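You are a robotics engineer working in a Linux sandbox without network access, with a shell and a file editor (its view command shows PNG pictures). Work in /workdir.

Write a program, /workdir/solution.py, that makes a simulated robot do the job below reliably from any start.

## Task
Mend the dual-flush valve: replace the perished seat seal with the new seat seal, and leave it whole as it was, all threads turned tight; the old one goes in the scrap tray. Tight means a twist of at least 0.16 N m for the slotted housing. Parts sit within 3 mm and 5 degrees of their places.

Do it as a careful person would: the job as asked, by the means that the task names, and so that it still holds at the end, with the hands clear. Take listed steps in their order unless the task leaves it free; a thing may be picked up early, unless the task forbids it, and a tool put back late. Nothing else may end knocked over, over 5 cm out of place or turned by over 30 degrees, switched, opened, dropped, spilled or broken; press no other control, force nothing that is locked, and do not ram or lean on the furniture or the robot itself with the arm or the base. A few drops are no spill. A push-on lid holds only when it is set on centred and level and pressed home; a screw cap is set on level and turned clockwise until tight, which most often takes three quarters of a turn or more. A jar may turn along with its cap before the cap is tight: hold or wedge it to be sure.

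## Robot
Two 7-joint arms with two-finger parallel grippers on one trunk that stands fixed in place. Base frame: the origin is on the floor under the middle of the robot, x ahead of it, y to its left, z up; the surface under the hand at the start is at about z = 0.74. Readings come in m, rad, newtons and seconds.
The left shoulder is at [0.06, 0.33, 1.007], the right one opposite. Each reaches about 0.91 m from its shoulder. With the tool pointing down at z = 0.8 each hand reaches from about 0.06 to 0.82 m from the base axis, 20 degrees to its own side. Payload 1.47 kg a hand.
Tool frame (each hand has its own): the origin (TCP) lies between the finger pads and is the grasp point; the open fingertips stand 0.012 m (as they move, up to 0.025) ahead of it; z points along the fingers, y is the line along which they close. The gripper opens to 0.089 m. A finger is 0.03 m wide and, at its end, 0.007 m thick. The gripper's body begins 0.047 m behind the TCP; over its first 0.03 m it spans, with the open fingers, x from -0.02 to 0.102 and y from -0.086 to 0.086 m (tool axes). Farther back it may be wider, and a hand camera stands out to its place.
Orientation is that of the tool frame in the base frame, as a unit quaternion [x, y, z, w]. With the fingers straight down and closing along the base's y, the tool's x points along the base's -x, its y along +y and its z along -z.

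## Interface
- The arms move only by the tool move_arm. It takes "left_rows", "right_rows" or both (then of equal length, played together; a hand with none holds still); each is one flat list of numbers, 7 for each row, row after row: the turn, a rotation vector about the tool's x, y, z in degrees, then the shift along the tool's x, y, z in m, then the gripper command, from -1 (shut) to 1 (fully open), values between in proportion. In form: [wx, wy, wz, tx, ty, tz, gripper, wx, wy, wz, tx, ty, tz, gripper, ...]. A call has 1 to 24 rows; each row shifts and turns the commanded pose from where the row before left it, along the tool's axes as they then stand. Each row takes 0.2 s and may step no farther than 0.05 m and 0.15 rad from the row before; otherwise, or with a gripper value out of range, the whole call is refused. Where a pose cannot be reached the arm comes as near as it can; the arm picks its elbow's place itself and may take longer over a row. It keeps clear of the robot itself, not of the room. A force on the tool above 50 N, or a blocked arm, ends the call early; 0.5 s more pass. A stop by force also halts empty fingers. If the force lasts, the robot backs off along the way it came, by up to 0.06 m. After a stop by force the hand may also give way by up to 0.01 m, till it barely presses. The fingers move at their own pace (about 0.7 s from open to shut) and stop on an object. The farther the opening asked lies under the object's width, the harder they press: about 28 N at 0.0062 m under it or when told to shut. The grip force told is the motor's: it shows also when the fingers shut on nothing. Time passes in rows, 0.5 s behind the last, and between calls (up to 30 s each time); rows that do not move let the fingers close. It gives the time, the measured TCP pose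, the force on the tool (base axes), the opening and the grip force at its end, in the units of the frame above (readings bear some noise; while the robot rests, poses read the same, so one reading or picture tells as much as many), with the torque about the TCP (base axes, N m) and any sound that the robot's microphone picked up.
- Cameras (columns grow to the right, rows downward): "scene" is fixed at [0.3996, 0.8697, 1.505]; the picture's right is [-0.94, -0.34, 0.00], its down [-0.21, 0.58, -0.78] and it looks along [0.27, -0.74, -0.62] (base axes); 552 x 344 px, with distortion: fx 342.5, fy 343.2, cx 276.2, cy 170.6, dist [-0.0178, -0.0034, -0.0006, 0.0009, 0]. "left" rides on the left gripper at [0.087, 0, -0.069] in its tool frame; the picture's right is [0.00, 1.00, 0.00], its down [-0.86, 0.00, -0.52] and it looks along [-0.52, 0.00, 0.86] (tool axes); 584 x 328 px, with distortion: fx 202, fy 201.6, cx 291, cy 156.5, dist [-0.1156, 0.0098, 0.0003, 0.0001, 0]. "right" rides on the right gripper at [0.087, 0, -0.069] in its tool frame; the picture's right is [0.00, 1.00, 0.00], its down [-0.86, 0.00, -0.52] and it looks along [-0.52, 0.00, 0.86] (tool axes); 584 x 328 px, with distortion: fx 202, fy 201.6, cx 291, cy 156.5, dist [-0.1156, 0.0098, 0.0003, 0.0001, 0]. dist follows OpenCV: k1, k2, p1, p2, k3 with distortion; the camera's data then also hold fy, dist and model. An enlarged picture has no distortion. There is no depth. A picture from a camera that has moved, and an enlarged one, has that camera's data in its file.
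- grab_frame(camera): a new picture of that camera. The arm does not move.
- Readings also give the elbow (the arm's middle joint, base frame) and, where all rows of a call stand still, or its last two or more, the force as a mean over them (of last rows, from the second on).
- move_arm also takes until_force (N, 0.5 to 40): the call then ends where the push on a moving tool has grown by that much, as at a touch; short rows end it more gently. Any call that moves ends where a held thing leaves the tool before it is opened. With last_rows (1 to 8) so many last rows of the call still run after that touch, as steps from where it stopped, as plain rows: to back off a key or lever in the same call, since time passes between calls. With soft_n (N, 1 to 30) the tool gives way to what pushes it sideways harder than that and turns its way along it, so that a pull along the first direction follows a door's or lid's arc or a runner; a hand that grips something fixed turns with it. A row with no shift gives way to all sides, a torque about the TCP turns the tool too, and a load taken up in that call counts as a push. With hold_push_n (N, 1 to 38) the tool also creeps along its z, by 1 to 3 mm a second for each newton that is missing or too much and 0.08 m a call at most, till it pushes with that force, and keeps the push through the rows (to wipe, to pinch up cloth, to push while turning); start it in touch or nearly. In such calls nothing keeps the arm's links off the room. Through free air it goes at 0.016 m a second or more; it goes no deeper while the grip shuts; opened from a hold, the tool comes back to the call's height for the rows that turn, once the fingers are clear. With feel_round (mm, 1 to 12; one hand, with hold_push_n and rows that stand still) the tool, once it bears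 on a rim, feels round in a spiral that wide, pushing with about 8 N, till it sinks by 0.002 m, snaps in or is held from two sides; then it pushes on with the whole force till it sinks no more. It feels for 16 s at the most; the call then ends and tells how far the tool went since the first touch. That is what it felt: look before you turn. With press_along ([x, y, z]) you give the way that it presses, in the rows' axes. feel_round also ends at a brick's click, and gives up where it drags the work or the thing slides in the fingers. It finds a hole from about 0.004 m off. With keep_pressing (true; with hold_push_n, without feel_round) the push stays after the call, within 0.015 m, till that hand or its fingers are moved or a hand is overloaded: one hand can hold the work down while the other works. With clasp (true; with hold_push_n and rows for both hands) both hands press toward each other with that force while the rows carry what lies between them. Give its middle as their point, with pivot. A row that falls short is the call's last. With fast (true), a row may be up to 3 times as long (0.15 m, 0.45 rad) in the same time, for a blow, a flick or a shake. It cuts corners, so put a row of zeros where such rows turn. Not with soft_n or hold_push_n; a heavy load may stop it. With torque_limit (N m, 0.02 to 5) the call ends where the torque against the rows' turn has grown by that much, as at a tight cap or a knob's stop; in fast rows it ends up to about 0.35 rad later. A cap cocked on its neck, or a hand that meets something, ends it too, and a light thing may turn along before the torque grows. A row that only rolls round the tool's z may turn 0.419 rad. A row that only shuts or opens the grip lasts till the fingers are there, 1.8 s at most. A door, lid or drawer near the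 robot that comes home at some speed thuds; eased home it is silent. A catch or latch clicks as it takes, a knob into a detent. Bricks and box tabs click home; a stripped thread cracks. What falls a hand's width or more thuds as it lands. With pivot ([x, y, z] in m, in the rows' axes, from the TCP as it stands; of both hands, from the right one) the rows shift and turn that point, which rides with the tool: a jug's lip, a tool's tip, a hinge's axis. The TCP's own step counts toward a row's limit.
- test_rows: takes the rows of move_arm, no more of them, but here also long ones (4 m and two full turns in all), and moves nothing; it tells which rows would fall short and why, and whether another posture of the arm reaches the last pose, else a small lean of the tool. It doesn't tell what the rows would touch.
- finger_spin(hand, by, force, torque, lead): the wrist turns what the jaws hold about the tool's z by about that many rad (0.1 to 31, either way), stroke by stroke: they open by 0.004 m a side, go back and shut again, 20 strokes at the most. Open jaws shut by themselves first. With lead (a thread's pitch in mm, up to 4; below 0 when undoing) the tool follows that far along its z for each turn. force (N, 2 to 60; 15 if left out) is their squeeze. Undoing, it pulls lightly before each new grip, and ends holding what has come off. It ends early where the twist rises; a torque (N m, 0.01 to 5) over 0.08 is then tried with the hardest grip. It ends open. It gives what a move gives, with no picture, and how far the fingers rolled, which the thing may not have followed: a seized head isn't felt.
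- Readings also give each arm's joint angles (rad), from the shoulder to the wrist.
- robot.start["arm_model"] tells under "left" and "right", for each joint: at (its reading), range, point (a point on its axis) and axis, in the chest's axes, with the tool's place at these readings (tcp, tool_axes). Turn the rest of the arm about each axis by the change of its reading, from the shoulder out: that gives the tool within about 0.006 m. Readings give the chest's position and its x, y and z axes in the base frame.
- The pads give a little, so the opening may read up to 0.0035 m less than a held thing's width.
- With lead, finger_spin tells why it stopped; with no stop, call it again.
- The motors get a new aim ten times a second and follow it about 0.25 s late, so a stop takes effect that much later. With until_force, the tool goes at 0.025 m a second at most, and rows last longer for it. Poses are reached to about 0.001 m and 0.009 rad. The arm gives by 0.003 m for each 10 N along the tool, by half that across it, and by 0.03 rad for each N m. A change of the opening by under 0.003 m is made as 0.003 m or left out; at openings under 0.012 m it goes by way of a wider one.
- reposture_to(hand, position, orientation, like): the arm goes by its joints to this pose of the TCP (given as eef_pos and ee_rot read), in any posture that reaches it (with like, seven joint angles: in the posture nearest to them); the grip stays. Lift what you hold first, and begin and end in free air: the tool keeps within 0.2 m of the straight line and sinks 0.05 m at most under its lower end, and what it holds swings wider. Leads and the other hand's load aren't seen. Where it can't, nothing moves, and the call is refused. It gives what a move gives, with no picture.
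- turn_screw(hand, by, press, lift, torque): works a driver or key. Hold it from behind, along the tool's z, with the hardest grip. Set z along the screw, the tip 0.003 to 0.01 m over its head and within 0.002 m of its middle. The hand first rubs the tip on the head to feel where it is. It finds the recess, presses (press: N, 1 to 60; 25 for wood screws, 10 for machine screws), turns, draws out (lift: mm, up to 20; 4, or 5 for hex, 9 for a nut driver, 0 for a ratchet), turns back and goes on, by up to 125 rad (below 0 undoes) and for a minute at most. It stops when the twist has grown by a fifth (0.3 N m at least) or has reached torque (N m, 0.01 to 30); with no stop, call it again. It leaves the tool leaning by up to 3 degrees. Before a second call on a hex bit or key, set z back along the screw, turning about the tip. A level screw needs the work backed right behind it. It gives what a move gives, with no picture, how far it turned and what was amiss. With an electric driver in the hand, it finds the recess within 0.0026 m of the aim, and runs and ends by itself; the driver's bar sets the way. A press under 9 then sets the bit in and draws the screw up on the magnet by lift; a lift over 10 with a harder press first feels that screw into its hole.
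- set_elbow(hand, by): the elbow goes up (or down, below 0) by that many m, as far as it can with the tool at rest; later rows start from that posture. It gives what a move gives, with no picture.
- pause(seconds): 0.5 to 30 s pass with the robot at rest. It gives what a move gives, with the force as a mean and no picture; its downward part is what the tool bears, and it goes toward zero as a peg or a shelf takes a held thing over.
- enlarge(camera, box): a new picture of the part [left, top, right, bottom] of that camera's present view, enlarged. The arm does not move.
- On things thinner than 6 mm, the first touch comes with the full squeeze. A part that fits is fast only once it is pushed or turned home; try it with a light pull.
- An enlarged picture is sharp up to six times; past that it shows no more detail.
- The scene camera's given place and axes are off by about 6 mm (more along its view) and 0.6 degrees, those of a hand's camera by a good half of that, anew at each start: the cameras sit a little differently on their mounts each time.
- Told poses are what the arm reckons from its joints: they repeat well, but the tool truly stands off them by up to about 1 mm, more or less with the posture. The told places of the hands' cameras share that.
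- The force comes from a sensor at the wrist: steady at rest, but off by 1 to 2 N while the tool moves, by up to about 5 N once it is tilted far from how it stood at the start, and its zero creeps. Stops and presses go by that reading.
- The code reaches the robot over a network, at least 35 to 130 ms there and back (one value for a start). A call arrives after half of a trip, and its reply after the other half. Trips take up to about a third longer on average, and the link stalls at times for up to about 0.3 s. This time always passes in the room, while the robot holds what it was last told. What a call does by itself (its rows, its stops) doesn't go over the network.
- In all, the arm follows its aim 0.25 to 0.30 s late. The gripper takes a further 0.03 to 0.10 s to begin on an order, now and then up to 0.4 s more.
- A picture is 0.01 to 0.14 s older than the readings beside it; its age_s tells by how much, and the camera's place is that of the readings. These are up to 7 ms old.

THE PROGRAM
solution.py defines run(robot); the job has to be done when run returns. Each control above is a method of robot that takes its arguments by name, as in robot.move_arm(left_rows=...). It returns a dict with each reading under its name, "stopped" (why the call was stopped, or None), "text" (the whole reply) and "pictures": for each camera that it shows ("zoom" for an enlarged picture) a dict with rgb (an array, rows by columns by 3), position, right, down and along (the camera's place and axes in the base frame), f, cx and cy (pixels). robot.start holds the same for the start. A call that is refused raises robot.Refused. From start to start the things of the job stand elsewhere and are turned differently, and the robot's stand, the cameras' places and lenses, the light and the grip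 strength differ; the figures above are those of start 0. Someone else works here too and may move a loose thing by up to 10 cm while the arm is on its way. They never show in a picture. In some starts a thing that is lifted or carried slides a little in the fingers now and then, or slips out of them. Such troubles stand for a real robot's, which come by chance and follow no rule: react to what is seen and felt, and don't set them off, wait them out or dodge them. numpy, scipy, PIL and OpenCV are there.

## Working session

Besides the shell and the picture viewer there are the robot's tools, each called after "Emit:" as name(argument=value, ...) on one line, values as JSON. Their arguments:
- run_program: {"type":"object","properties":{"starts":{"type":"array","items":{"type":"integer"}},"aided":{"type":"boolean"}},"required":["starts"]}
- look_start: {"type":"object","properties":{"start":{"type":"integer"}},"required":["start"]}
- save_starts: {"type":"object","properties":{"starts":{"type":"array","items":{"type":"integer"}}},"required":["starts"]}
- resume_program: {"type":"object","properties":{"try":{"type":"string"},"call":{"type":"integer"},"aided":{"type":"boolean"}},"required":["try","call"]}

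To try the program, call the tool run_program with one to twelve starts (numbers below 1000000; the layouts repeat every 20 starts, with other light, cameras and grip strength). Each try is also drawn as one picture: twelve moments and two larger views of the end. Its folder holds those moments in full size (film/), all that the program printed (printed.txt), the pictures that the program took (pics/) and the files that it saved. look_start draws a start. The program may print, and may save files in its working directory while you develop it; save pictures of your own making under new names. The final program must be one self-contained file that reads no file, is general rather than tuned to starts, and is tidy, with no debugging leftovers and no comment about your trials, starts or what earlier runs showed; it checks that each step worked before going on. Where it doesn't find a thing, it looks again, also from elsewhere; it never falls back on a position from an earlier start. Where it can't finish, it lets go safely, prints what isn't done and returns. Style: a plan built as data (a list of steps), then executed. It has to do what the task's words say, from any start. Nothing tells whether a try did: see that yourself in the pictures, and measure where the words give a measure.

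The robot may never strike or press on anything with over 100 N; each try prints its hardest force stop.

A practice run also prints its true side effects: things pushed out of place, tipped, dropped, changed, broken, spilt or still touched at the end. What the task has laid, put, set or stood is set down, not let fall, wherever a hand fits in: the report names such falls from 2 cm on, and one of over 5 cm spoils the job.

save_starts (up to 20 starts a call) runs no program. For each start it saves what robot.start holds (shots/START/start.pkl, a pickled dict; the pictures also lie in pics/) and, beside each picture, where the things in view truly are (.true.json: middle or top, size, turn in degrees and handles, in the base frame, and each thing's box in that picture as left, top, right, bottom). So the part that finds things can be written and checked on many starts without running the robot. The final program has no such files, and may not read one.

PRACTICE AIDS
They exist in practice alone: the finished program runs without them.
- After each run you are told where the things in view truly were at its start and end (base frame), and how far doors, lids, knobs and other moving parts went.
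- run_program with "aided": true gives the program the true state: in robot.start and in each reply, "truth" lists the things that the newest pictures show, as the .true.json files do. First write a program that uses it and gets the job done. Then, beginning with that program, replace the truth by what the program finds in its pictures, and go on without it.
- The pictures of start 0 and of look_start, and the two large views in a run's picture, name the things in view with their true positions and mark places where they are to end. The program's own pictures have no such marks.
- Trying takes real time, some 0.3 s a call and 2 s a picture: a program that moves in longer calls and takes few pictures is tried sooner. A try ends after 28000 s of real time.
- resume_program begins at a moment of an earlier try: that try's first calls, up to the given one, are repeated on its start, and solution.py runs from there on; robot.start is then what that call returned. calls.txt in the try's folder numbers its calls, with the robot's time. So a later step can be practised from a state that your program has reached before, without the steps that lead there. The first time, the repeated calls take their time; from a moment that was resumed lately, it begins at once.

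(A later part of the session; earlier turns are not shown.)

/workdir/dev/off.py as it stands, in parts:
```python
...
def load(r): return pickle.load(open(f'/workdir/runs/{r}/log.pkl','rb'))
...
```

```bash
cd /workdir && sed -n 521,1100p dev/p2.py
```

```text
        if found.quality < 0.6 or count < 2:
            return None
        tray = points[labels.ravel() == 1 + np.bincount(labels.ravel())[1:].argmax(), :2]
        middle, sides, yaw = cv2.minAreaRect((tray * 1000).astype(np.float32))
        return Fix(np.array([middle[0] / 1000, middle[1] / 1000, self.table]), turned(yaw)) if 105 < min(sides) < 175 else None

    def spot_part(self, view, part, *region):
        """Where a part lies on the bench, roughly; None if the view doesn't show it."""
        footings = self.footings(part, *region)
        for lead in self.false_leads:
            footings = footings[apart(footings, lead) > 0.025]
        for other, fix in self.lying.items():
            if other is not part:
                footings = footings[apart(footings, other.shape.middle(fix)) > other.shape.radius]
        found = guesses(view, part, footings, part.ends, 0.003)
        if found[0].quality < 0.85:
            found += guesses(view, part, footings, part.tilted([90], 20), 0.003)
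        return max((fix for fix in found if fix.quality > 0.5), key=lambda fix: fix.quality, default=None)

    def examine(self, part, rough):
        """Make out from above how a part lies; None if it is something else that lies there."""
        arm, middle, size = self.arm, part.shape.middle(rough), max(part.shape.radius, part.shape.height / 2)
        ahead, aside, _ = (middle - arm.position) @ level_axes(arm.axes)
        if not -0.1 < ahead < 0.3 or abs(aside) > 0.15:
            self.hover(middle)
        view, footings = arm.look(middle, 0.02 + 1.3 * size), self.footings(part, middle, 0.01 + 0.3 * size, 0.002)
        found = make_out(view, part, footings)
        slant = unit(view.eye - middle) @ found.axis if found else 1.0
        if part.one_way and abs(slant) < 0.3:       # seen side on, its ends look alike
            self.hover(middle + math.copysign(0.2, slant * arm.axes[:, 1] @ found.axis) * arm.axes[:, 1])
            found = make_out(arm.look(middle, 0.02 + 1.3 * size), part, footings) or found
        return found

    def first_seen(self, spot, views, what):
        for view in views:
            found = spot(view)
            if found is not None:
                return found
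        raise Mishap(f"the {what} is nowhere to be seen")

    def views_from(self, first_views, around):
        yield from first_views
        yield from self.lookouts(around)

    def find_tray(self):
        views = self.views_from([self.overlook(self.tray.base)], self.tray.base)
        self.tray = self.first_seen(self.spot_tray, views, "scrap tray")

    def find_lying(self, part, goal):
        """Look for a part round where it was last seen, then all over the bench."""
        def search(view, *region):
            for _ in range(4):
                rough = self.spot_part(view, part, *region)
                found = rough and self.examine(part, rough)
                if found or not rough:
                    return found
                self.false_leads.append(part.shape.middle(rough))
            return None

        last, self.false_leads = part.shape.footing(self.lying[part]), []
        if len(self.misses) > 1:
            self.false_leads, self.misses = self.misses[-1:], []
        self.use_best_for(last, goal)
        self.arm.opening = FULL_GAP
        self.lying[part] = search(self.overlook(last, 0.14), last) or self.first_seen(search, self.lookouts(last), part.name)

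    def measure(self, part, rough):
        """Where exactly a part lies that is close before the hand; None if it isn't there."""
        middle = part.shape.middle(rough)
        view = self.arm.look(middle, 0.028 + 0.6 * part.shape.height)
        poses = [guess_at(view, part, self.footings(part, middle, 0.016, 0.002), rough.axes, 0.002)]
        if part.one_way and not rough.on_end:
            poses.append(part.flipped(poses[0]))
        found, guess = best_pose(view, part, part.shape if rough.on_end else part.bored, [] if part.leans(rough) else poses, poses)
        if found: found.guess = guess
        return found if found and found.quality > 0.5 else None

    def measure_on_tube(self, part):
        """Where a part sits on the tube, seen from the hand's place before it; None if it isn't there."""
        seat, frame, span = self.tube + part.seat * UP, level_axes(self.arm.axes), part.shape.height + 0.008
        view = self.arm.look(seat + span / 2 * UP, 0.03 + span / 2)
        grid = seat + lattice((0, 0, 1), (-0.002, 0.002, 0.001), (-0.003, 0.008, 0.001)) @ frame.T
        guess = match(view, part.shape, None if part.colour == "grey" else part.colour, grid, frame, 0.0015)
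        found = best_fit(view, part.shape, guess, [0.001, 0.0015, 0.003], [3, 3, 0], Fix(at_height(seat, guess.base[2]), frame))
        return found if guess.quality > 0.4 and found.quality > 0.5 else None

    def gauge(self):
        """Measure how the held part has slid and tipped in the fingers; gives the picture if that could be seen."""
        arm, part, expected = self.arm, self.held, self.held_fix()
        view = arm.look(expected.base + (part.shape.height / 2 - 0.008) * UP, 0.028 + 0.45 * part.shape.height)
        shape = Squashed(part.shape, min(arm.gap / part.width, 1.0)) if part.rubber else part.shape
        pivot, best = arm.position + 0.015 * arm.axes[:, 2], Fix(expected.base)
        for tip in (0, -8, 8, -16, 16):
            turn = spin(math.radians(tip) * arm.axes[:, 1])
            prior = Fix(pivot + turn @ (expected.base - pivot), turn @ expected.axes)
            grid = prior.base + lattice((0, 0, 1), (0, 0, 1), (-0.016, 0.010, 0.0005))
            guess = match(view, shape, None if part.colour == "grey" else part.colour, grid, prior.axes, 0.0012)
            found = best_fit(view, shape, guess, [0.001 if part.rubber else 0.003, 0.0004, 0.006], [0.5, 5, 0], prior)
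            if guess.quality > 0.25 and found.quality > best.quality + (0.1 if tip else 0.0):
                best = found
            if best.quality > 0.7:
                break
        if not self.holding():
            raise Mishap(f"the {part.name} has left the fingers")
        if best.quality < 0.35:
            return None
        self.hold = Fix(arm.axes.T @ (best.base - arm.position), arm.axes.T @ best.axes, best.quality)
        return view

    # -------- taking and leaving parts

    def holding(self):
        return self.arm.pressing and (self.held.rubber or abs(self.arm.gap - self.held_width) < 0.0025)

    def held_fix(self):
        return Fix(self.arm.position + self.arm.axes @ self.hold.base, self.arm.axes @ self.hold.axes)

    def close_on(self, part, fix):
        """Shut the fingers on a part, which centres it and lines it up between them."""
        arm, was_on_tube = self.arm, self.on_tube.pop(part, None) is not None
        axis, middle = fix.axis @ arm.axes, (part.shape.middle(fix) - arm.position) @ arm.axes * [1, 0, 1]
        kept, side = ([0, 1, 0], [1, 0, 0]) if abs(axis[1]) > 0.7 else ([1, 0, 1], [0, 1, 0])
        axis = unit(axis * kept)
        self.hold = Fix(middle - part.shape.height / 2 * axis, np.column_stack([np.cross(side, axis), side, axis]))
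        arm.set_opening(part.grip)
        self.held, self.held_width = part, arm.gap
        widths = [part.width] if was_on_tube else [part.width, 2 * part.shape.radius, part.shape.height]
        yields = part.rubber and not was_on_tube
        if not (arm.pressing and (yields or any(abs(arm.gap - width) < 0.003 for width in widths))):
            self.lying[part] = Fix(at_height(fix.base, self.table)) if was_on_tube else fix
            self.let_go()
            raise Mishap(f"the fingers missed the {part.name}")
        self.lying.pop(part, None)
        self.spent, self.misses, self.balked = [], [], None

    def let_go(self, opening=None):
        self.arm.set_opening(opening or self.held.opening)
        self.held = None

    def stand_before_valve(self, part, level):
        """Bring the open hand to a little before where it would pinch a part on the tube; gives that place."""
        arm = self.arm
        axes = arm.facing(self.tube, LEAN)
        position = pinch_place(part, Fix(self.tube + level * UP), axes)
        before = position - 0.06 * level_axes(axes)[:, 0]
        arm.opening = part.opening
        if apart(arm.position, before) > 0.01 or np.trace(axes.T @ arm.axes) < 2.99:
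            self.travel(before, axes)
        self.descend(before)
        return position

    def pull_off(self, part):
        """Pinch a part on the tube and lift it over the tube's top."""
        arm, level = self.arm, self.on_tube[part]
        arm.creep(self.stand_before_valve(part, level))
        self.close_on(part, Fix(self.tube + level * UP))
        if arm.feel(0.014 * UP, 25 if part is CAP else 14, 0.004):
            self.let_go()
            self.on_tube[part] = level
            arm.shift(-0.06 * arm.ahead, 0.015)
            if part is HOUSING:
                self.unscrew(120)
            raise Mishap(f"the {part.name} doesn't come off")
        if part.rubber:     # it goes soft as it leaves the tube, and would drop back if that took long
            arm.shift(0.249 * UP, SWIFT)
        else:
            arm.shift((self.tube[2] + 0.018 - self.held_fix().base[2]) * UP, 0.012)
        self.gauge()
        if self.held_fix().base[2] < self.tube[2] + 0.008:
            arm.shift(0.012 * UP, 0.012)

    def grasps(self, part, fix):
        """Ways to pinch a lying part: the cost, the tool's axes, and the part's pose with the end that is to be its top."""
        poses, found = [fix], []
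        if not (part.one_way or fix.on_end):
            poses.append(part.flipped(fix))
        along = math.degrees(math.atan2(fix.axis[1], fix.axis[0])) + np.arange(0, 360, 15)
        for lean in LEANS:
            for axes in self.arm.facing(fix.base, lean, SWINGS) if fix.on_end else tool_axes(along, lean):
                askew = abs(axes[:, 1] @ fix.axis)
                if askew < 0.3 or askew > 0.99 and part.shape.height < 0.06 and not part.rubber:
                    for pose in poses:
                        cost = 0.03 * askew + 0.0008 * landing(part, axes.T @ pose.axis)[1]
                        found.append((cost + (0.0 if lean == LEAN and pose.tilt < 16 else 0.05), axes, pose))
        return found

    def pick_up(self, part):
        """Pinch a part that lies on the bench and lift it; True if it is held upright in the usual way."""
        arm, footing = self.arm, part.shape.footing(self.lying[part])
        floor = min(footing[2], self.floor(footing) + 0.005)
        costs, all_axes, poses = zip(*self.grasps(part, self.lying[part]))
        positions = np.array([pinch_place(part, pose, axes, floor) for pose, axes in zip(poses, all_axes)])
        arm.opening = part.opening
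        best = self.choose(part, positions, np.array(all_axes), np.array(costs), footing[2])
        axes, pose, usual = all_axes[best], poses[best], costs[best] < 0.05
        away = standoff(part, pose, axes)
        self.descend(positions[best] + away)
        found = self.measure(part, pose)
        if not found:
            self.misses.append(footing)
            raise Mishap(f"the {part.name} isn't where it seemed to be")
        footing = part.shape.footing(found)
        position = pinch_place(part, found, axes, min(footing[2], self.floor(footing) + 0.005))
        arm.creep(position + min(away[2], arm.position[2] - position[2]) * UP)
        arm.creep(position + 0.005 * UP, 4)
        if arm.feel(position - arm.position, 3, SLOW):
            arm.shift(0.001 * UP)
        self.close_on(part, found)
        arm.shift((0.049 if part.rubber else 0.03) * UP, SWIFT if part.rubber else 0.006)
        if usual:
            self.gauge()
        return usual

    def take(self, part, goal):
        """End with a part held in the usual way by an arm that reaches the goal, righting it or handing it on first."""
        for _ in range(6):
            if self.held:
                usual = False
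            elif part in self.on_tube:
                self.use_best_for(self.tube, goal)
                self.pull_off(part)
                usual = True
            else:
                self.find_lying(part, goal)
                self.use_best_for(self.lying[part].base, goal)
                usual = self.pick_up(part)
            if usual and self.arm.strain(goal) < REACH:
                return
            self.set_down()
        raise Mishap(f"the {part.name} won't stand upright")

    def lay(self, places, costs, lean, opening):
        """Bring the held part down on the best of these places until it rests, let go and draw back."""
        arm, part, level = self.arm, self.held, tool_axes(0, lean)
        footing = part.shape.footing(Fix(level @ self.hold.base, level @ self.hold.axes))
        footing[2] = min(footing[2], lowest_corner(level, arm.gap))
        swings = np.tile(SWINGS, len(places))
        places, costs = np.repeat(places, len(SWINGS), 0), np.repeat(costs, len(SWINGS))
        all_axes = arm.facing(places, lean, swings)
        positions = places - all_axes @ (footing @ level)
        # A part laid on its side is best taken again if its top doesn't point away from the arm.
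        costs = costs + 0.05 * np.maximum(np.sum((all_axes @ self.hold.axis) * arm.towards(places), -1) - 0.2, 0)
        position = positions[self.choose(part, positions, all_axes, costs, places[0, 2])]
        self.descend(position + 0.018 * UP)
        for _ in range(3):
            arm.feel((position[2] - 0.008 - arm.position[2]) * UP, 2.5, SLOW)
            if arm.position[2] < position[2] + 0.005:
                break
        self.lying[part], self.spent = self.held_fix(), []
        self.let_go(opening)
        arm.creep(arm.position + standoff(part, self.lying[part], arm.axes))

    def set_down(self):
        """Put the held part on a free spot of the table, upright if the hand can turn it that far."""
        spots, costs = self.free_spots(self.held)
        self.lay(spots, 0.1 * costs, landing(self.held, self.hold.axis)[0], self.held.opening)

    def slip_on(self):
        """Lower the held part over the tube to its seat and leave it there."""
        arm, part = self.arm, self.held
        axes = arm.facing(self.tube, LEAN)
        over = self.tube + 0.014 * UP - axes @ self.hold.base
        self.travel(over, axes)
        arm.creep(over)
        view, tube = self.gauge(), Fix(self.tube, level_axes(axes))
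        if view is None or self.held_fix().tilt > (14 if part.rubber else 4):
            raise Mishap(f"the {part.name} doesn't sit right in the fingers")
        if part is not HOUSING:
            grid = self.tube + lattice((0, 0, 1), (-0.003, 0.003, 0.001), (-0.003, 0.003, 0.001)) @ tube.axes.T
            seen = fit(view, TUBE, match(view, TUBE, None, grid, tube.axes, 0.001), [0.001, 0.002, 0.002], prior=tube)
            tube = seen if seen.quality > 0.7 else tube
        for _ in range(2):
            arm.creep(arm.position + tube.base + 0.004 * UP - self.held_fix().base, pace=SLOW)
        self.slide_down(tube.base[2] + part.seat)
        self.on_tube[part] = part.seat
        self.let_go()
        arm.shift(0.003 * UP)
        arm.shift(-0.06 * arm.ahead, 0.015)

    def slide_down(self, seat):
        """Lower the held part to this height, giving way to whatever pushes it sideways."""
        arm, part = self.arm, self.held
        unloaded, stalls = arm.read("contact_force"), 0
        snug = seat + (0.009 if part is CAP else 0.003)
        while arm.feel((snug - self.held_fix().base[2]) * UP, 5, 0.003) and self.held_fix().base[2] > snug:
            push = (arm.read("contact_force") - unloaded) * [1, 1, 0]
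            stalls += 1
            if stalls > 8:
                raise Mishap(f"the {part.name} catches on its way down")
            arm.shift(0.0007 * push / max(np.linalg.norm(push), 0.5) + 0.0005 * UP)
            if stalls % 3 == 0:
                self.gauge()
        press, beyond = (18, 0.008) if part is CAP else (3, 0.002) if part.rubber else (5, 0.004)
        arm.feel((seat - beyond - self.held_fix().base[2]) * UP, press, 0.002)

    # -------- the thread

    def straddle(self):
        """Put the open fingers round the housing from above; gives the height at which the palm meets the tube."""
        self.use(self.main)
        arm = self.arm
        axes = arm.facing(self.tube, 0)
        ahead, entry = level_axes(axes)[:, 0], self.tube - 0.037 * UP
        arm.opening, self.wound = 0.079, 0.0
        if apart(arm.position, entry - 0.07 * ahead) > 0.03 or arm.twisted:
            self.travel(entry - 0.07 * ahead, arm.facing(self.tube, 30))
        arm.move((entry - 0.07 * ahead + 0.013 * UP, arm.facing(self.tube, 20)), (entry - 0.05 * ahead, axes))
        arm.creep(entry, 8)
        arm.opening = 0.072
        for _ in range(3):
            touched = arm.feel((self.tube[2] - 0.053 - arm.position[2]) * UP, 2.5, 0.002)
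            if abs(arm.position[2] - (self.tube[2] - 0.046)) < 0.0035 and touched:
                return arm.position[2]
        raise Mishap("the palm doesn't find the tube's top")

    def wind(self, goal, pace=20, lead=0.0, **limit):
        """Roll the wrist to this angle (degrees, clockwise from above); True if the limit ended it."""
        before, turn = self.arm.axes, goal - self.wound
        try:
            return self.arm.roll(turn, pace, lead, **limit)
        finally:
            rolled = math.degrees(math.atan2(self.arm.axes[:, 0] @ before[:, 1], self.arm.axes[:, 0] @ before[:, 0]))
            self.wound += turn / 2 + (rolled - turn / 2 + 180) % 360 - 180

    def grip_housing(self, angle, height):
        arm = self.arm
        arm.shift((height - arm.position[2]) * UP)
        self.wind(angle)
        arm.shift(at_height(self.tube, height) - arm.position)
        arm.set_opening(0.0)
        if abs(arm.gap - HOUSING.width) > 0.003:
            raise Mishap("the fingers missed the housing")

    def unstraddle(self):
        arm = self.arm
        arm.set_opening(0.079)
        arm.shift((self.tube[2] - 0.037 - arm.position[2]) * UP)
        self.wind(0.0)
        back = arm.position - 0.07 * arm.ahead
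        arm.move((back, arm.axes), (back - 0.01 * arm.ahead + 0.02 * UP, arm.facing(self.tube, LEAN)), pace=0.015)

    def stroke_ends(self):
        """The wrist angles between which it turns the housing: anticlockwise end first."""
        return (-STROKE, 0.0) if self.main.outward > 0 else (0.0, STROKE)

    # -------- the plan's actions

    def survey(self):
        start = [View(self.robot.start["pictures"][camera]) for camera in ("left", "right", "scene")]
        for arm in self.arms:
            self.rest(arm)
        middle = np.array([0.6, 0.0, self.table])
        tube = self.first_seen(self.spot_valve, self.views_from(start, middle), "valve")
        self.main = min(self.arms, key=lambda arm: apart(arm.shoulder, tube))
        self.use(self.main)
        self.bench_view = self.overlook(at_height(tube, self.table) - [0.17, 0, 0])
        views = [self.bench_view, *start]
        self.tray = self.first_seen(self.spot_tray, self.views_from(views, tube), "scrap tray")
        seal = self.first_seen(lambda view: self.spot_part(view, NEW_SEAL), self.views_from(views, tube), NEW_SEAL.name)
        self.lying[NEW_SEAL] = self.board = Fix(NEW_SEAL.shape.footing(seal))
        self.use(self.main)
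        axes = self.arm.facing(tube, LEAN)
        frame = level_axes(axes)
        for back, up, doubt in ((0.09, 0.075, 0.024), (0.045, 0.015, 0.006)):
            position = pinch_place(CAP, Fix(tube + CAP.seat * UP), axes) + frame @ [-back, 0, up]
            if up > 0.05:
                self.travel(position, axes)
            self.arm.move((position, axes), pace=0.02)
            view = self.arm.look(tube - 0.02 * UP, 0.04 + doubt)
            grid = tube + CAP.seat * UP + lattice(*[(-doubt, doubt, doubt / 8)] * 3) @ frame.T
            cap = match(view, CAP.shape, CAP.colour, grid, frame, 0.0015 + doubt / 24)
            found = best_fit(view, VALVE_HEAD, Fix(cap.base - CAP.seat * UP, frame), [0.02] * 3)
            if cap.quality < 0.6 or found.quality < 0.7:
                raise Mishap("the valve's head isn't where it seemed to be")
            tube = found.base
        self.tube, self.table = tube, tube[2] - TUBE_HEIGHT
        self.plate = self.spot_plate(self.bench_view)

    def park(self, part):
        """Take a part off the valve and stand it on the table."""
        self.take(part, self.tube)
        self.set_down()
        found = self.measure(part, Fix(self.lying[part].base))
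        if not found:
            raise Mishap(f"the {part.name} doesn't stand where it was set down")
        self.lying[part] = found

    def unscrew(self, degrees=THREAD_TURN):
        palm = self.straddle()
        low, high = self.stroke_ends()
        for done in np.arange(0, degrees, STROKE):
            self.grip_housing(high, palm + 0.002)
            self.wind(high - 25, 4, THREAD_PITCH)
            self.wind(max(low, high - (degrees - done)), lead=THREAD_PITCH)
            self.arm.set_opening(0.072)
        self.unstraddle()

    def scrap(self, part):
        """Lay a part in the scrap tray."""
        if part in self.lying and self.lies_in_tray(part):
            return
        self.take(part, self.tray.base)
        self.find_tray()
        place = self.tray.base + 0.004 * UP - 0.012 * self.arm.towards(self.tray.base)
        self.lay(place[None], np.zeros(1), 32, part.width + 0.008)
        if not self.lies_in_tray(part):
            raise Mishap(f"the {part.name} isn't seen in the scrap tray")

    def lies_in_tray(self, part):
        self.use_best_for(self.tray.base)
        self.arm.opening = FULL_GAP
        self.find_tray()
        floor = self.tray.base + lattice((-0.04, 0.04, 0.003), (-0.04, 0.04, 0.003), (0.004, 0.004, 1)) @ self.tray.axes.T
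        found = guess_at(self.arm.look(self.tray.base, 0.1), part, floor, np.eye(3), 0.003)
        if found.quality > 0.35:
            self.lying[part] = found
        return found.quality > 0.35

    def refit(self, part):
        """Put a part on the valve and see that it sits in its place."""
        self.take(part, self.tube)
        self.slip_on()
        if part is not HOUSING:
            self.check_seated(part)

    def check_seated(self, part):
        found = self.measure_on_tube(part)
        if not found:
            raise Mishap(f"the {part.name} isn't seen on the valve")
        level = found.base[2] - self.tube[2]
        if level > part.seat + 0.0025 or found.tilt > 6:
            self.on_tube[part] = max(level, part.seat)
            raise Mishap(f"the {part.name} isn't down on its seat")

    def tighten(self):
        arm = self.main
        palm = self.straddle()
        low, high = self.stroke_ends()
        for _ in range(6):
            self.grip_housing(low, palm + 0.004)
            unloaded = arm.read("ft_torque")[2]
            if self.wind(high, 12, THREAD_PITCH, torque_limit=0.1):
                for _ in range(16):
                    if abs(arm.read("ft_torque")[2] - unloaded) > TIGHT:
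                        self.unstraddle()
                        return
                    self.wind(self.wound + 2.5)
            arm.set_opening(0.072)
        self.unstraddle()
        raise Mishap("the housing doesn't come tight")

    def stand_clear(self):
        """Take the hands clear, first lowering anything still held until it rests."""
        if self.held:
            self.arm.feel((self.table - self.arm.position[2]) * UP, 4)
            self.let_go()
        self.rise()
        self.rest(self.arm)

    # -------- after a mishap

    def give_up_hold(self):
        """Open the fingers, noting where their part is to be looked for: on the tube first, if it was near that."""
        part, base = self.held, self.held_fix().base
        if apart(base, self.tube) < 0.07 and base[2] > self.tube[2] + part.seat - 0.01:
            self.on_tube[part] = part.seat
        else:
            self.lying[part] = Fix(at_height(base, self.table))
        self.let_go()

    def regain(self):
        """End with the hand empty and up in the clear, having set down what it still held."""
        arm = self.arm
        arm.wait(1.5)
        if self.held and not self.holding():
            self.give_up_hold()
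        if self.tube is not None and not self.held and apart(arm.position, self.tube) < 0.02 and arm.axes[2, 2] < -0.99:
            self.unstraddle()
        elif arm.position[2] < self.safe_height() - 0.03 and arm.feel(0.02 * UP, 15) and self.held:
            if apart(self.held_fix().base, self.tube) < 0.01:
                self.give_up_hold()
        if not arm.reaches((self.above(arm.position), arm.axes)):
            arm.move((self.above(arm.position - 0.05 * arm.towards(arm.position)), arm.facing(arm.position, LEAN)))
        self.rise()
        if self.held:
            if abs(landing(self.held, self.hold.axis)[0] - LEAN) < 20 and self.held_fix().tilt < 20:
                self.gauge()
            self.set_down()
            self.rise()


# ---------------------------------------------------------------- the plan

TRIES = 8
PLAN = [
    ("find the valve, the new seal and the scrap tray", Job.survey),
    ("take off the top cap", Job.park, CAP),
    ("take off the stop collar", Job.park, COLLAR),
    ("unscrew the housing", Job.unscrew),
    ("take off the housing", Job.park, HOUSING),
    ("take off the ballast ring", Job.park, RING),
    ("take off the float", Job.park, FLOAT),
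    ("take off the lift disc", Job.park, DISC),
    ("lay the perished seal in the scrap tray", Job.scrap, OLD_SEAL),
    ("fit the new seal", Job.refit, NEW_SEAL),
    ("fit the lift disc", Job.refit, DISC),
    ("fit the float", Job.refit, FLOAT),
    ("fit the ballast ring", Job.refit, RING),
    ("fit the housing", Job.refit, HOUSING),
    ("screw the housing tight", Job.tighten),
    ("fit the stop collar", Job.refit, COLLAR),
    ("press on the top cap", Job.refit, CAP),
    ("take the hands clear", Job.stand_clear),
]


def attempt(job, title, action, *parts):
    """Carry out a step, trying again after a mishap; True if it was done."""
    for _ in range(TRIES):
        try:
            action(job, *parts)
            return True
        except (Mishap, job.robot.Refused) as mishap:
            print(f"Trouble while trying to {title}: {mishap}")
        for _ in range(TRIES):
            try:
                job.regain()
                break
            except (Mishap, job.robot.Refused) as mishap:
                print(f"Trouble while getting clear: {mishap}")
    return False


def run(robot):
    job = Job(robot)
    for number, step in enumerate(PLAN):
        if not attempt(job, *step):
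            attempt(job, *PLAN[-1])
            print("Not done: " + "; ".join(title for title, *_ in PLAN[number:-1]))
            return
    print("The valve is mended.")
```

```bash
cd /workdir && cat dev/v3.py; cat dev/x7.py; cat dev/wrap.py; cat dev/ep.py; cat dev/mk.sh; cat dev/jo.py; ls /tmp/v3.pkl; ls; ls runs 2>/dev/null | tail -3
```

```text
from jo import *
import time,collections
from multiprocessing import Pool
def work(a):
    r,j,e,part=a; v=view_of(e); t=e['known'].get(part.name)
    d=v.axes@[*((v.size/2-v.middle)/v.focal),1]; size=max(part.shape.radius,part.shape.height/2)
    fx=[f for f in e.get('fix',[])]
    c=np.array(t['centre']) if t else None
    true=t and part.name in e['truth'] and np.all(np.abs(v.project(c)-v.size/2)<0.33*v.size[1]) and c[2]<0.82
    mid=c+np.random.uniform(-.004,.004,3) if true else v.eye+d*(j.table+size-v.eye[2])/d[2]
    t0=time.time(); f=make_out(v,part,j.footings(part,mid,0.01+0.3*size,0.002)); dt=time.time()-t0
    if not true: return (r,e['t'],part.name[:8],'F',f and (round(f.quality,2),round(f.guess.quality,2),f.points,round(f.tilt)),dt)
    T=t['tilt']; T=T if part.one_way or T<=90 else 180-T
    if not f: return (r,e['t'],part.name[:8],'T',None,dt,T)
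    tl=f.tilt if part.one_way or f.tilt<=90 else 180-f.tilt
    return (r,e['t'],part.name[:8],'T',(round(f.quality,2),round(f.guess.quality,2),f.points,round(tl)),dt,T,np.round((part.shape.middle(f)-c)*1e3).tolist(),round(math.degrees(math.atan2(f.axis[1],f.axis[0]))),t['yaw'],round(unit(v.eye-c)@f.axis,2))
A=list(entries(sys.argv[1],('examine',)))
R=[work(a) for a in A]
pickle.dump(R,open('/tmp/v3.pkl','wb'))
T=[x for x in R if x[3]=='T']; F=[x for x in R if x[3]=='F']
print(len(T),len(F),'max time',max(x[5] for x in R))
for x in T:
    if x[4] is None or abs(x[4][3]-x[6])>8 or np.abs(x[7]).max()>4.5 or x[4][0]<0.75 or x[4][1]<0.7: print(*x[:3],x[4],*x[6:])
print('false accepted:'); 
for n in set(x[2] for x in F): print(n,sum(x[2]==n for x in F),sorted([x[4] for x in F if x[2]==n and x[4]],reverse=True)[:12])

# ---- deliberate drops
_RNG=np.random.default_rng(); _DONE=set(); _P=globals().get('_P',1.0)
_arr=Job.arrive
def _drop(job,position,axes):
    arm=job.arm
    if job.held and _S['step'] not in _DONE:
        _DONE.add(_S['step'])
        if _RNG.random()<_P:
            job.rise(); goal=job.above(position); f=_RNG.uniform(0.3,0.7)
            rows=arm.rows([(goal,axes)],FAST); n=max(1,int(f*len(rows)))
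            if arm.reaches((goal,axes)):
                arm.play(rows[:n]); mode=_RNG.integers(3)
                if mode==2 and job.held is not HOUSING or mode==1 and job.held.one_way:
                    ax=arm.axes@spin([0,math.radians(_RNG.uniform(30,80)),0])
                    if ax[2,0]<arm.axes[2,0]: ax=arm.axes@(arm.axes.T@ax).T
                    if arm.reaches((arm.position+0.05*UP,ax)): arm.move((arm.position+0.05*UP,ax))
                    rows=[[0]*6]*(n+3)
                arm.opening=job.held.opening
                try: arm.play(rows[n:n+3] if mode else [[0]*6]*3)
                except Mishap: pass
                print('  DROP mode',mode)
                raise Mishap('dropped on purpose')
    return _arr(job,position,axes)
Job.arrive=_drop


# ---- development wrapper
import pickle, traceback, time as _time
_LOG=[]; _CALLS=[]; _T={}; _S=dict(t=0,job=None,step='')
def _mm(v): return np.round(np.asarray(v)*1e3,1).tolist()
class _Spy:
    def __init__(s,r): s.r=r; s.start=r.start; s.Refused=r.Refused; s.note(r.start)
    def note(s,rep):
        _S['seen']={t['name'] for t in rep.get('truth',[])}
        for t in rep.get('truth',[]): _T[t['name']]=t
    def __getattr__(s,n):
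        f=getattr(s.r,n)
        def g(**k):
            rep=f(**k)
            if rep.get('pictures'): s.note(rep)
            if 't' in rep: _S['t']=rep['t']
            ex=[l for l in rep['text'].split('\n') if not l.startswith(('t:','left_','right_','chest','left joints','right joints','stopped in')) and 'stops so far' not in l] if n in('move_arm','reposture_to') else []
            if n=='reposture_to' or (n=='test_rows' and 'every row is in reach' not in rep['text']): ex=[n,rep['text'][:150] if n=='test_rows' else '']
            if rep.get('stopped') and 'as was asked' not in rep['stopped']: ex.append(rep['stopped'][:200])
            if ex: print(f"   ! t={_S['t']}",ex)
            _CALLS.append((n,_S['step'],{a:b for a,b in k.items() if 'rows' not in a},{a:b for a,b in rep.items() if a not in('pictures','truth')}))
            for c,p in (rep.get('pictures') or {}).items():
                j=_S['job']; a=j.arm
                _LOG.append(dict(step=_S['step'],t=_S['t'],pic=p,truth={t['name']:t for t in rep.get('truth',[])},pose=(a.position,a.axes),mount=a.mount,gap=a.gap,call=len(_CALLS),tag=traceback.extract_stack()[-3].name))
            return rep
        return g
def _true(part):
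    t=_T.get(part.name)
    if t is None or 'centre' not in t: return None,None
    return np.array(t['centre'])-part.shape.height/2*UP,t
def _rep(tag,job,part,fix):
    B,t=_true(part); F=level_axes(job.arm.axes)
    if fix is None: print(f"  {tag} {part.name[:9]} t={_S['t']} NONE true={t and (t['centre'],t['tilt'])} seen={part.name in _S['seen']}"); return
    if _LOG: _LOG[-1].setdefault('fix',[]).append((part.name,fix.base,fix.axes,fix.quality))
    print(f"  {tag} {part.name[:9]} t={_S['t']} q={fix.quality:.2f} tilt={fix.tilt:.1f}"+(f" err={_mm(F.T@(part.shape.middle(fix)-t['centre']))} T={t['tilt']} yaw={t['yaw']}"+('' if fix.on_end else f" ax={math.degrees(math.atan2(fix.axis[1],fix.axis[0])):.0f}") if B is not None else f" at={_mm(fix.base)}"))
def _hook(name,after):
    f=getattr(Job,name)
    def g(job,*a,**k):
        r=f(job,*a,**k); after(job,r,*a); return r
    setattr(Job,name,g)
_hook('measure',lambda j,r,p,*a:_rep('near',j,p,r))
_hook('measure_on_tube',lambda j,r,p,*a:(_rep('seat',j,p,r),r and print('     level',_mm(r.base[2]-j.tube[2]-p.seat))))
_hook('examine',lambda j,r,p,*a:_rep('exam',j,p,r))
_hook('spot_part',lambda j,r,v,p,*a:_rep('spot',j,p,r))
def _g(j,r):
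    a=j.arm; F=level_axes(a.axes); h=j.held_fix(); h.quality=j.hold.quality; _rep('hand',j,j.held,r and h)
    print('     slide',_mm(F.T@(a.position-pinch_place(j.held,h,a.axes))*-1),'gap',a.gap,'gf',a.read('gripper_force'))
_hook('gauge',_g)
_hook('spot_tray',lambda j,r,*a:print('  tray',r is not None and 'scrap' in _T and (_mm((r.base-_T['scrap']['top'])[:2]),round((math.degrees(math.atan2(r.axes[1,0],r.axes[0,0]))-_T['scrap']['yaw']+45)%90-45))))
_hook('spot_plate',lambda j,r,*a:print('  plate',round(math.degrees(math.atan2(r.place.axes[1,0],r.place.axes[0,0])))))
_hook('lies_in_tray',lambda j,r,p:_rep('intray',j,p,j.lying[p] if r else None))
def _ch(j,r,part,P,A,costs,floor):
    a=j.arm; ax=A[r]; out=a.towards(P[r]); side=ax[:,1]
    room=clearance(a.balls(part.opening,P[r],ax),[b for b in j.blocks(part) if b.top>floor+0.003])
    print('  choose',a.side,'lay' if j.held else 'pick','at',np.round(P[r][:2]-j.tube[:2],2),'d',round(float(apart(P[r],a.shoulder)),2),'lean',round(math.degrees(math.atan2(-ax[2,0],-ax[2,2]))),'swing',round(a.outward*math.degrees(math.atan2(-side@out,np.cross(out,side)[2]))),'room',_mm(room),'cost',round(float(costs[r]),3),'spent',len(j.spent))
_hook('choose',_ch)
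_hook('close_on',lambda j,r,*a:(not j.held_fix().tilt<16) and print('  closed gap',j.arm.gap,j.arm.read('joint angles').round(2).tolist()))
_hook('slide_down',lambda j,r,seat:print('  down',_mm(j.held_fix().base[2]-seat),j.arm.read('contact_force'),'stops',sum(1 for c in _CALLS[-25:] if c[1]==_S['step'] and c[3].get('stopped'))))
_hook('straddle',lambda j,r:print('  palm',_mm(r-j.tube[2]),j.arm.read('joint angles').round(2).tolist()))
_un=Job.unstraddle
def _u(j): print('  unstraddle wound',round(j.wound,1),'T',j.arm.read('ft_torque'),'grips',sum(1 for c in _CALLS if c[1]==_S['step'] and 'torque_limit' in c[2])); _un(j)
Job.unstraddle=_u
_rg=Job.regain
def _r(j):
    part=j.held; a=j.arm
    if part:
        at=j.held_fix().base; j.robot.grab_frame(camera='scene'); j.robot.pause(seconds=2); j.robot.grab_frame(camera='scene'); t=_T.get(part.name)
        print('  LOSS',part.name,'t',_S['t'],'hand at',np.round(at-at_height(j.tube,j.table),3),'now',t and (np.round(np.array(t['centre'])-at_height(j.tube,j.table),3),t['tilt']),part.name in _S['seen'])
    _rg(j)
Job.regain=_r
_STATES=[]; _PARTS={p.name:p for p in (CAP,COLLAR,HOUSING,RING,FLOAT,DISC,OLD_SEAL,NEW_SEAL)}
def _enc(v,job):
    if isinstance(v,Part): return ('@part',v.name)
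    if isinstance(v,Arm): return ('@arm',v.side)
    if isinstance(v,Block): return ('@block',_enc(v.place,job),v.radius,v.top,v.half,v.hollow)
    if isinstance(v,Fix): return ('@fix',v.base,v.axes,v.quality)
    if isinstance(v,View): return ('@view',v.picture,v.eye,v.axes)
    if isinstance(v,dict): return ('@dict',[(_enc(a,job),_enc(b,job)) for a,b in v.items()])
    if isinstance(v,(set,list)): return ('@'+type(v).__name__,[_enc(a,job) for a in v])
    return v
def _dec(v,arms):
    if not(isinstance(v,tuple) and v and isinstance(v[0],str) and v[0][0]=='@'): return v
    k=v[0][1:]
    if k=='part': return _PARTS[v[1]]
    if k=='arm': return arms[v[1]]
    if k=='block': return Block(_dec(v[1],arms),*v[2:])
    if k=='fix': return Fix(*v[1:])
    if k=='view': return View(*v[1:])
    if k=='dict': return {_dec(a,arms):_dec(b,arms) for a,b in v[1]}
    return dict(set=set,list=list)[k](_dec(a,arms) for a in v[1])
def _save(job,title):
    _STATES.append(dict(title=title,call=len(_CALLS),job={k:_enc(v,job) for k,v in job.__dict__.items() if k!='robot'},arms={a.side:{k:v for k,v in a.__dict__.items() if k not in('robot','reading')} for a in job.arms}))
if '_RESUME' in globals():
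    import base64,zlib
    _R=pickle.loads(zlib.decompress(base64.b64decode(_RESUME))); PLAN=PLAN[[s[0] for s in PLAN].index(_R['title']):]
    def _init(job,robot):
        arms={}
        for s,d in _R['arms'].items(): a=arms[s]=Arm.__new__(Arm); a.__dict__.update(d,robot=robot,reading=_R['reading'])
        job.__dict__.update(globals().get('_EXTRA',{})); job.__dict__.update({k:_dec(v,arms) for k,v in _R['job'].items()},robot=robot)
    Job.__init__=_init
_attempt=attempt
def attempt(job,title,action,*parts):
    _save(job,title); _STATES[-1]['reading']={k:v for k,v in job.arm.reading.items() if k not in('pictures','truth')}
    _S['job']=job; _S['step']=title; print(f"# {title} t={_S['t']} call={len(_CALLS)}")
    r=_attempt(job,title,action,*parts)
    if action.__name__=='survey' and r and 'top cap' in _T: print('  tube err',_mm(level_axes(job.arm.axes).T@(job.tube-[*_T['top cap']['centre'][:2],0.979])),job.arm.side)
    return r
_run=run
def run(robot):
    import io,contextlib
    spy=_Spy(robot); buf=io.StringIO()
    try:
        with contextlib.redirect_stdout(buf):
            try: _run(spy)
            except Exception: print(traceback.format_exc())
    finally:
        open('dev.txt','w').write(buf.getvalue()); pickle.dump(_LOG,open('log.pkl','wb')); pickle.dump(_CALLS,open('calls.pkl','wb')); pickle.dump(_STATES,open('states.pkl','wb'))
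        L=buf.getvalue().split('\n'); print('\n'.join([l[:170] for l in L if l.startswith(('Trouble','Not done','The valve')) or 'Error' in l][-8:]))
"""one line per drop episode"""
import sys,glob,re
for r in sorted(glob.glob(f'/workdir/runs/{sys.argv[1]}*')):
    T=open(r+'/dev.txt').read().split('\n# ')
    for i,b in enumerate(T):
        L=b.split('\n'); loss=[l for l in L if 'LOSS' in l]
        tr=[l.split(': ',1)[1] for l in L if l.startswith('Trouble') and 'on purpose' not in l]
        if not loss and not tr: continue
        t0=float(re.search(r't=([\d.]+)',L[0])[1]); t1=float(re.search(r't=([\d.]+)',T[i+1])[1]) if i+1<len(T) else 0
        m=re.search(r'now \(array\(\[(.*?)\]\), (\d+)',loss[0]) if loss else None
        short=lambda s:'miss' if 'missed' in s else 'notthere' if "isn't where" in s else 'unseen' if 'nowhere' in s else 'reach' if 'reach' in s else 'way' if "hand's way" in s else 'left' if 'left the' in s else s[-28:]
        print(r.split('_start')[1],L[0].split(' t=')[0][:26].ljust(26),int(t0),int(t1-t0),(re.sub(' +','',m[1]),int(m[2])) if m else '','FAIL' if 'Not done' in T[min(i+1,len(T)-1)] and i+2==len(T) else '',[short(s) for s in tr])
cd /workdir; cat dev/p1.py dev/p2.py > dev/main.py; if [ "$1" = final ]; then cp dev/main.py solution.py; else cat dev/main.py dev/wrap.py > solution.py; fi; python3 -m py_compile solution.py && echo ok
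"""offline job"""
import sys,pickle,glob,subprocess; sys.path.insert(0,'/workdir/dev')
src=open('/workdir/dev/p1.py').read()+open('/workdir/dev/p2.py').read()+open('/workdir/dev/wrap.py').read().split("_STATES=[]")[0].split('class _Spy')[0]
import types; M=types.ModuleType('M'); sys.modules['M']=M; exec(src,M.__dict__); globals().update({k:v for k,v in M.__dict__.items() if not k.startswith('__')})
from off import draw,sheet
BY={p.name:p for p in (CAP,COLLAR,HOUSING,RING,FLOAT,DISC,OLD_SEAL,NEW_SEAL)}
KEY={'top cap':CAP,'collar':COLLAR,'housing':HOUSING,'ballast':RING,'float':FLOAT,'disc':DISC,'perished':OLD_SEAL,'new seal':NEW_SEAL}
def sought(step): return None if step.startswith('find') else next((p for k,p in KEY.items() if k in step),None)
def job_of(r):
    s=pickle.load(open(r+'/states.pkl','rb'))[1]['job']; j=Job.__new__(Job)
    j.tube,j.table=s['tube'],s['table']; p=s['plate']; j.plate=Block(Fix(*p[1][1:]),p[2],j.table+PLATE,p[4]); j.lying={}; j.false_leads=[]
    j.tray=Fix(*s['tray'][1:]); j.board=Fix(*s['board'][1:]); j.bench_view=View(*s['bench_view'][1:]); j.on_tube={}
    return j
def view_of(e):
    p,R=e['pose']; eye,ax=e['mount']; return View(e['pic'],p+R@eye,R@ax)
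def entries(pat,tags):
    for r in sorted(glob.glob('/workdir/runs/'+pat+'*')):
        try: j=job_of(r)
        except Exception: continue
        last={}
        for e in pickle.load(open(r+'/log.pkl','rb')):
            last.update(e['truth']); e['known']=dict(last); part=sought(e['step'])
            if e['tag'] in tags and part and abs(e['pic']['f']-342.5)>8: yield r.split('/')[-1].replace('_start','.'),j,e,part
/tmp/v3.pkl
__pycache__
dev
lay.py
m.png
m1.png
m2.png
pics
runs
shots
solution.py
start0
031_start7
031_start8
031_start9
```

```bash
cd /workdir && python3 -c "
import pickle,collections
R=pickle.load(open('/tmp/v3.pkl','rb'))
T=[x for x in R if x[3]=='T']; F=[x for x in R if x[3]=='F']
for n in sorted(set(x[2] for x in R)):
    print(n,'TRUE',[(x[4][0],x[4][1],x[4][3],x[6]) for x in T if x[2]==n])
    print('    FALSE',sum(x[2]==n for x in F),sorted([x[4] for x in F if x[2]==n and x[4]],reverse=True)[:12])
for x in T:
    if abs(x[4][3]-x[6])>8: print(x)
"
```

```text
ballast  TRUE [(0.86, 0.55, 90, 90), (0.91, 0.98, 0, 0), (0.9, 1.0, 0, 0), (0.73, 0.75, 0, 0), (0.81, 0.59, 0, 0), (0.86, 0.96, 0, 0), (0.88, 0.73, 37, 40), (0.81, 1.0, 0, 0)]
    FALSE 47 [(0.79, 0.8, 38, 22), (0.74, 0.48, 38, 67), (0.73, 0.64, 38, 22), (0.7, 0.82, 38, 25), (0.69, 0.97, 80, 15), (0.69, 0.46, 38, 70), (0.66, 0.74, 38, 25), (0.66, 0.51, 38, 50), (0.63, 0.65, 80, 20), (0.6, 0.56, 80, 90), (0.59, 0.48, 38, 71), (0.59, 0.36, 38, 58)]
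half-flu TRUE [(0.88, 0.99, 90, 90), (0.92, 1.0, 0, 0), (0.96, 1.0, 0, 0), (0.93, 1.0, 0, 0), (0.81, 0.94, 90, 90), (0.94, 1.0, 0, 0)]
    FALSE 0 []
lift dis TRUE [(0.83, 0.73, 0, 0), (0.85, 0.76, 0, 0), (0.82, 1.0, 180, 180), (0.87, 0.73, 0, 0), (0.84, 1.0, 148, 25), (0.82, 1.0, 180, 180), (0.92, 0.74, 0, 0)]
    FALSE 0 []
new seat TRUE [(0.92, 0.99, 0, 0), (0.84, 1.0, 0, 0), (0.88, 1.0, 13, 14), (0.84, 1.0, 14, 14), (0.87, 1.0, 11, 14), (0.84, 1.0, 14, 14), (0.86, 1.0, 13, 14)]
    FALSE 3 [(0.79, 0.59, 76, 8), (0.75, 0.59, 76, 51), (0.65, 0.59, 76, 61)]
perished TRUE [(0.88, 1.0, 0, 0), (0.89, 0.99, 0, 0), (0.88, 1.0, 0, 0)]
    FALSE 0 []
slotted  TRUE [(0.88, 1.0, 90, 90), (0.99, 1.0, 90, 90), (0.88, 0.95, 0, 0), (0.99, 1.0, 90, 90), (0.84, 1.0, 0, 0), (0.96, 1.0, 90, 90), (0.91, 0.95, 90, 90), (0.9, 0.94, 0, 0), (0.85, 0.68, 90, 90), (1.0, 1.0, 90, 90), (0.79, 0.99, 0, 0)]
    FALSE 86 [(0.72, 0.74, 90, 141), (0.71, 0.76, 86, 40), (0.71, 0.49, 28, 140), (0.7, 0.59, 72, 66), (0.69, 0.72, 90, 141), (0.68, 0.86, 86, 40), (0.68, 0.78, 56, 140), (0.67, 0.6, 46, 180), (0.66, 0.67, 86, 61), (0.65, 0.77, 90, 159), (0.65, 0.7, 100, 97), (0.64, 0.77, 92, 159)]
stop col TRUE [(0.86, 0.7, 0, 0), (0.92, 1.0, 0, 0), (0.93, 1.0, 0, 0), (0.87, 1.0, 90, 90), (0.9, 1.0, 0, 0), (0.93, 1.0, 0, 0), (0.95, 1.0, 0, 0), (0.9, 1.0, 0, 0), (0.9, 0.98, 0, 0), (0.8, 0.99, 90, 90), (0.92, 1.0, 0, 0), (0.8, 1.0, 90, 90), (0.93, 1.0, 0, 0), (0.83, 0.9, 0, 0)]
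    FALSE 7 []
top cap TRUE [(0.91, 1.0, 90, 90), (0.77, 1.0, 0, 0), (0.98, 1.0, 180, 180), (0.93, 1.0, 90, 90), (0.82, 0.97, 0, 0), (0.86, 1.0, 0, 0), (0.89, 1.0, 0, 0), (0.93, 1.0, 0, 0), (0.98, 1.0, 90, 90), (0.86, 1.0, 0, 0), (0.9, 1.0, 90, 90), (0.83, 1.0, 90, 90), (0.68, 1.0, 90, 90), (0.88, 0.97, 180, 180), (0.85, 0.97, 180, 180), (0.85, 0.93, 180, 180), (0.86, 0.97, 180, 180), (0.83, 0.98, 180, 180), (0.82, 1.0, 90, 90), (0.84, 1.0, 0, 0), (0.89, 1.0, 0, 0), (0.87, 1.0, 120, 117), (0.91, 1.0, 90, 90), (0.73, 1.0, 0, 0), (0.93, 0.96, 180, 180), (0.98, 1.0, 90, 90), (0.73, 1.0, 90, 90), (0.89, 0.99, 146, 180), (0.82, 1.0, 90, 90), (0.8, 0.95, 180, 180), (0.79, 0.98, 180, 180), (0.93, 1.0, 148, 180), (1.0, 1.0, 90, 90), (0.84, 1.0, 0, 0), (0.84, 1.0, 0, 0), (0.95, 1.0, 0, 0), (0.94, 0.97, 180, 180), (0.91, 1.0, 90, 90), (0.84, 1.0, 0, 0), (0.84, 1.0, 0, 0), (0.93, 0.94, 180, 180), (0.86, 0.99, 90, 90), (0.77, 1.0, 0, 0), (0.77, 1.0, 0, 0)]
    FALSE 6 [(0.74, 0.72, 86, 141), (0.74, 0.65, 44, 90), (0.74, 0.61, 44, 22), (0.67, 0.59, 44, 90), (0.64, 0.61, 44, 90)]
('031.5', 163.5, 'top cap', 'T', (0.89, 0.99, 86, 146), 0.7810578346252441, 180, [-3.0, 2.0, 8.0], -37, -81.0, np.float64(-1.0))
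('031.5', 299.1, 'top cap', 'T', (0.93, 1.0, 86, 148), 0.7611837387084961, 180, [-2.0, 1.0, 8.0], -26, -20.0, np.float64(-1.0))
('031.6', 746.6, 'lift dis', 'T', (0.84, 1.0, 74, 148), 1.3547158241271973, 25, [0.0, -3.0, -4.0], -63, -80.0, np.float64(-0.65))
```

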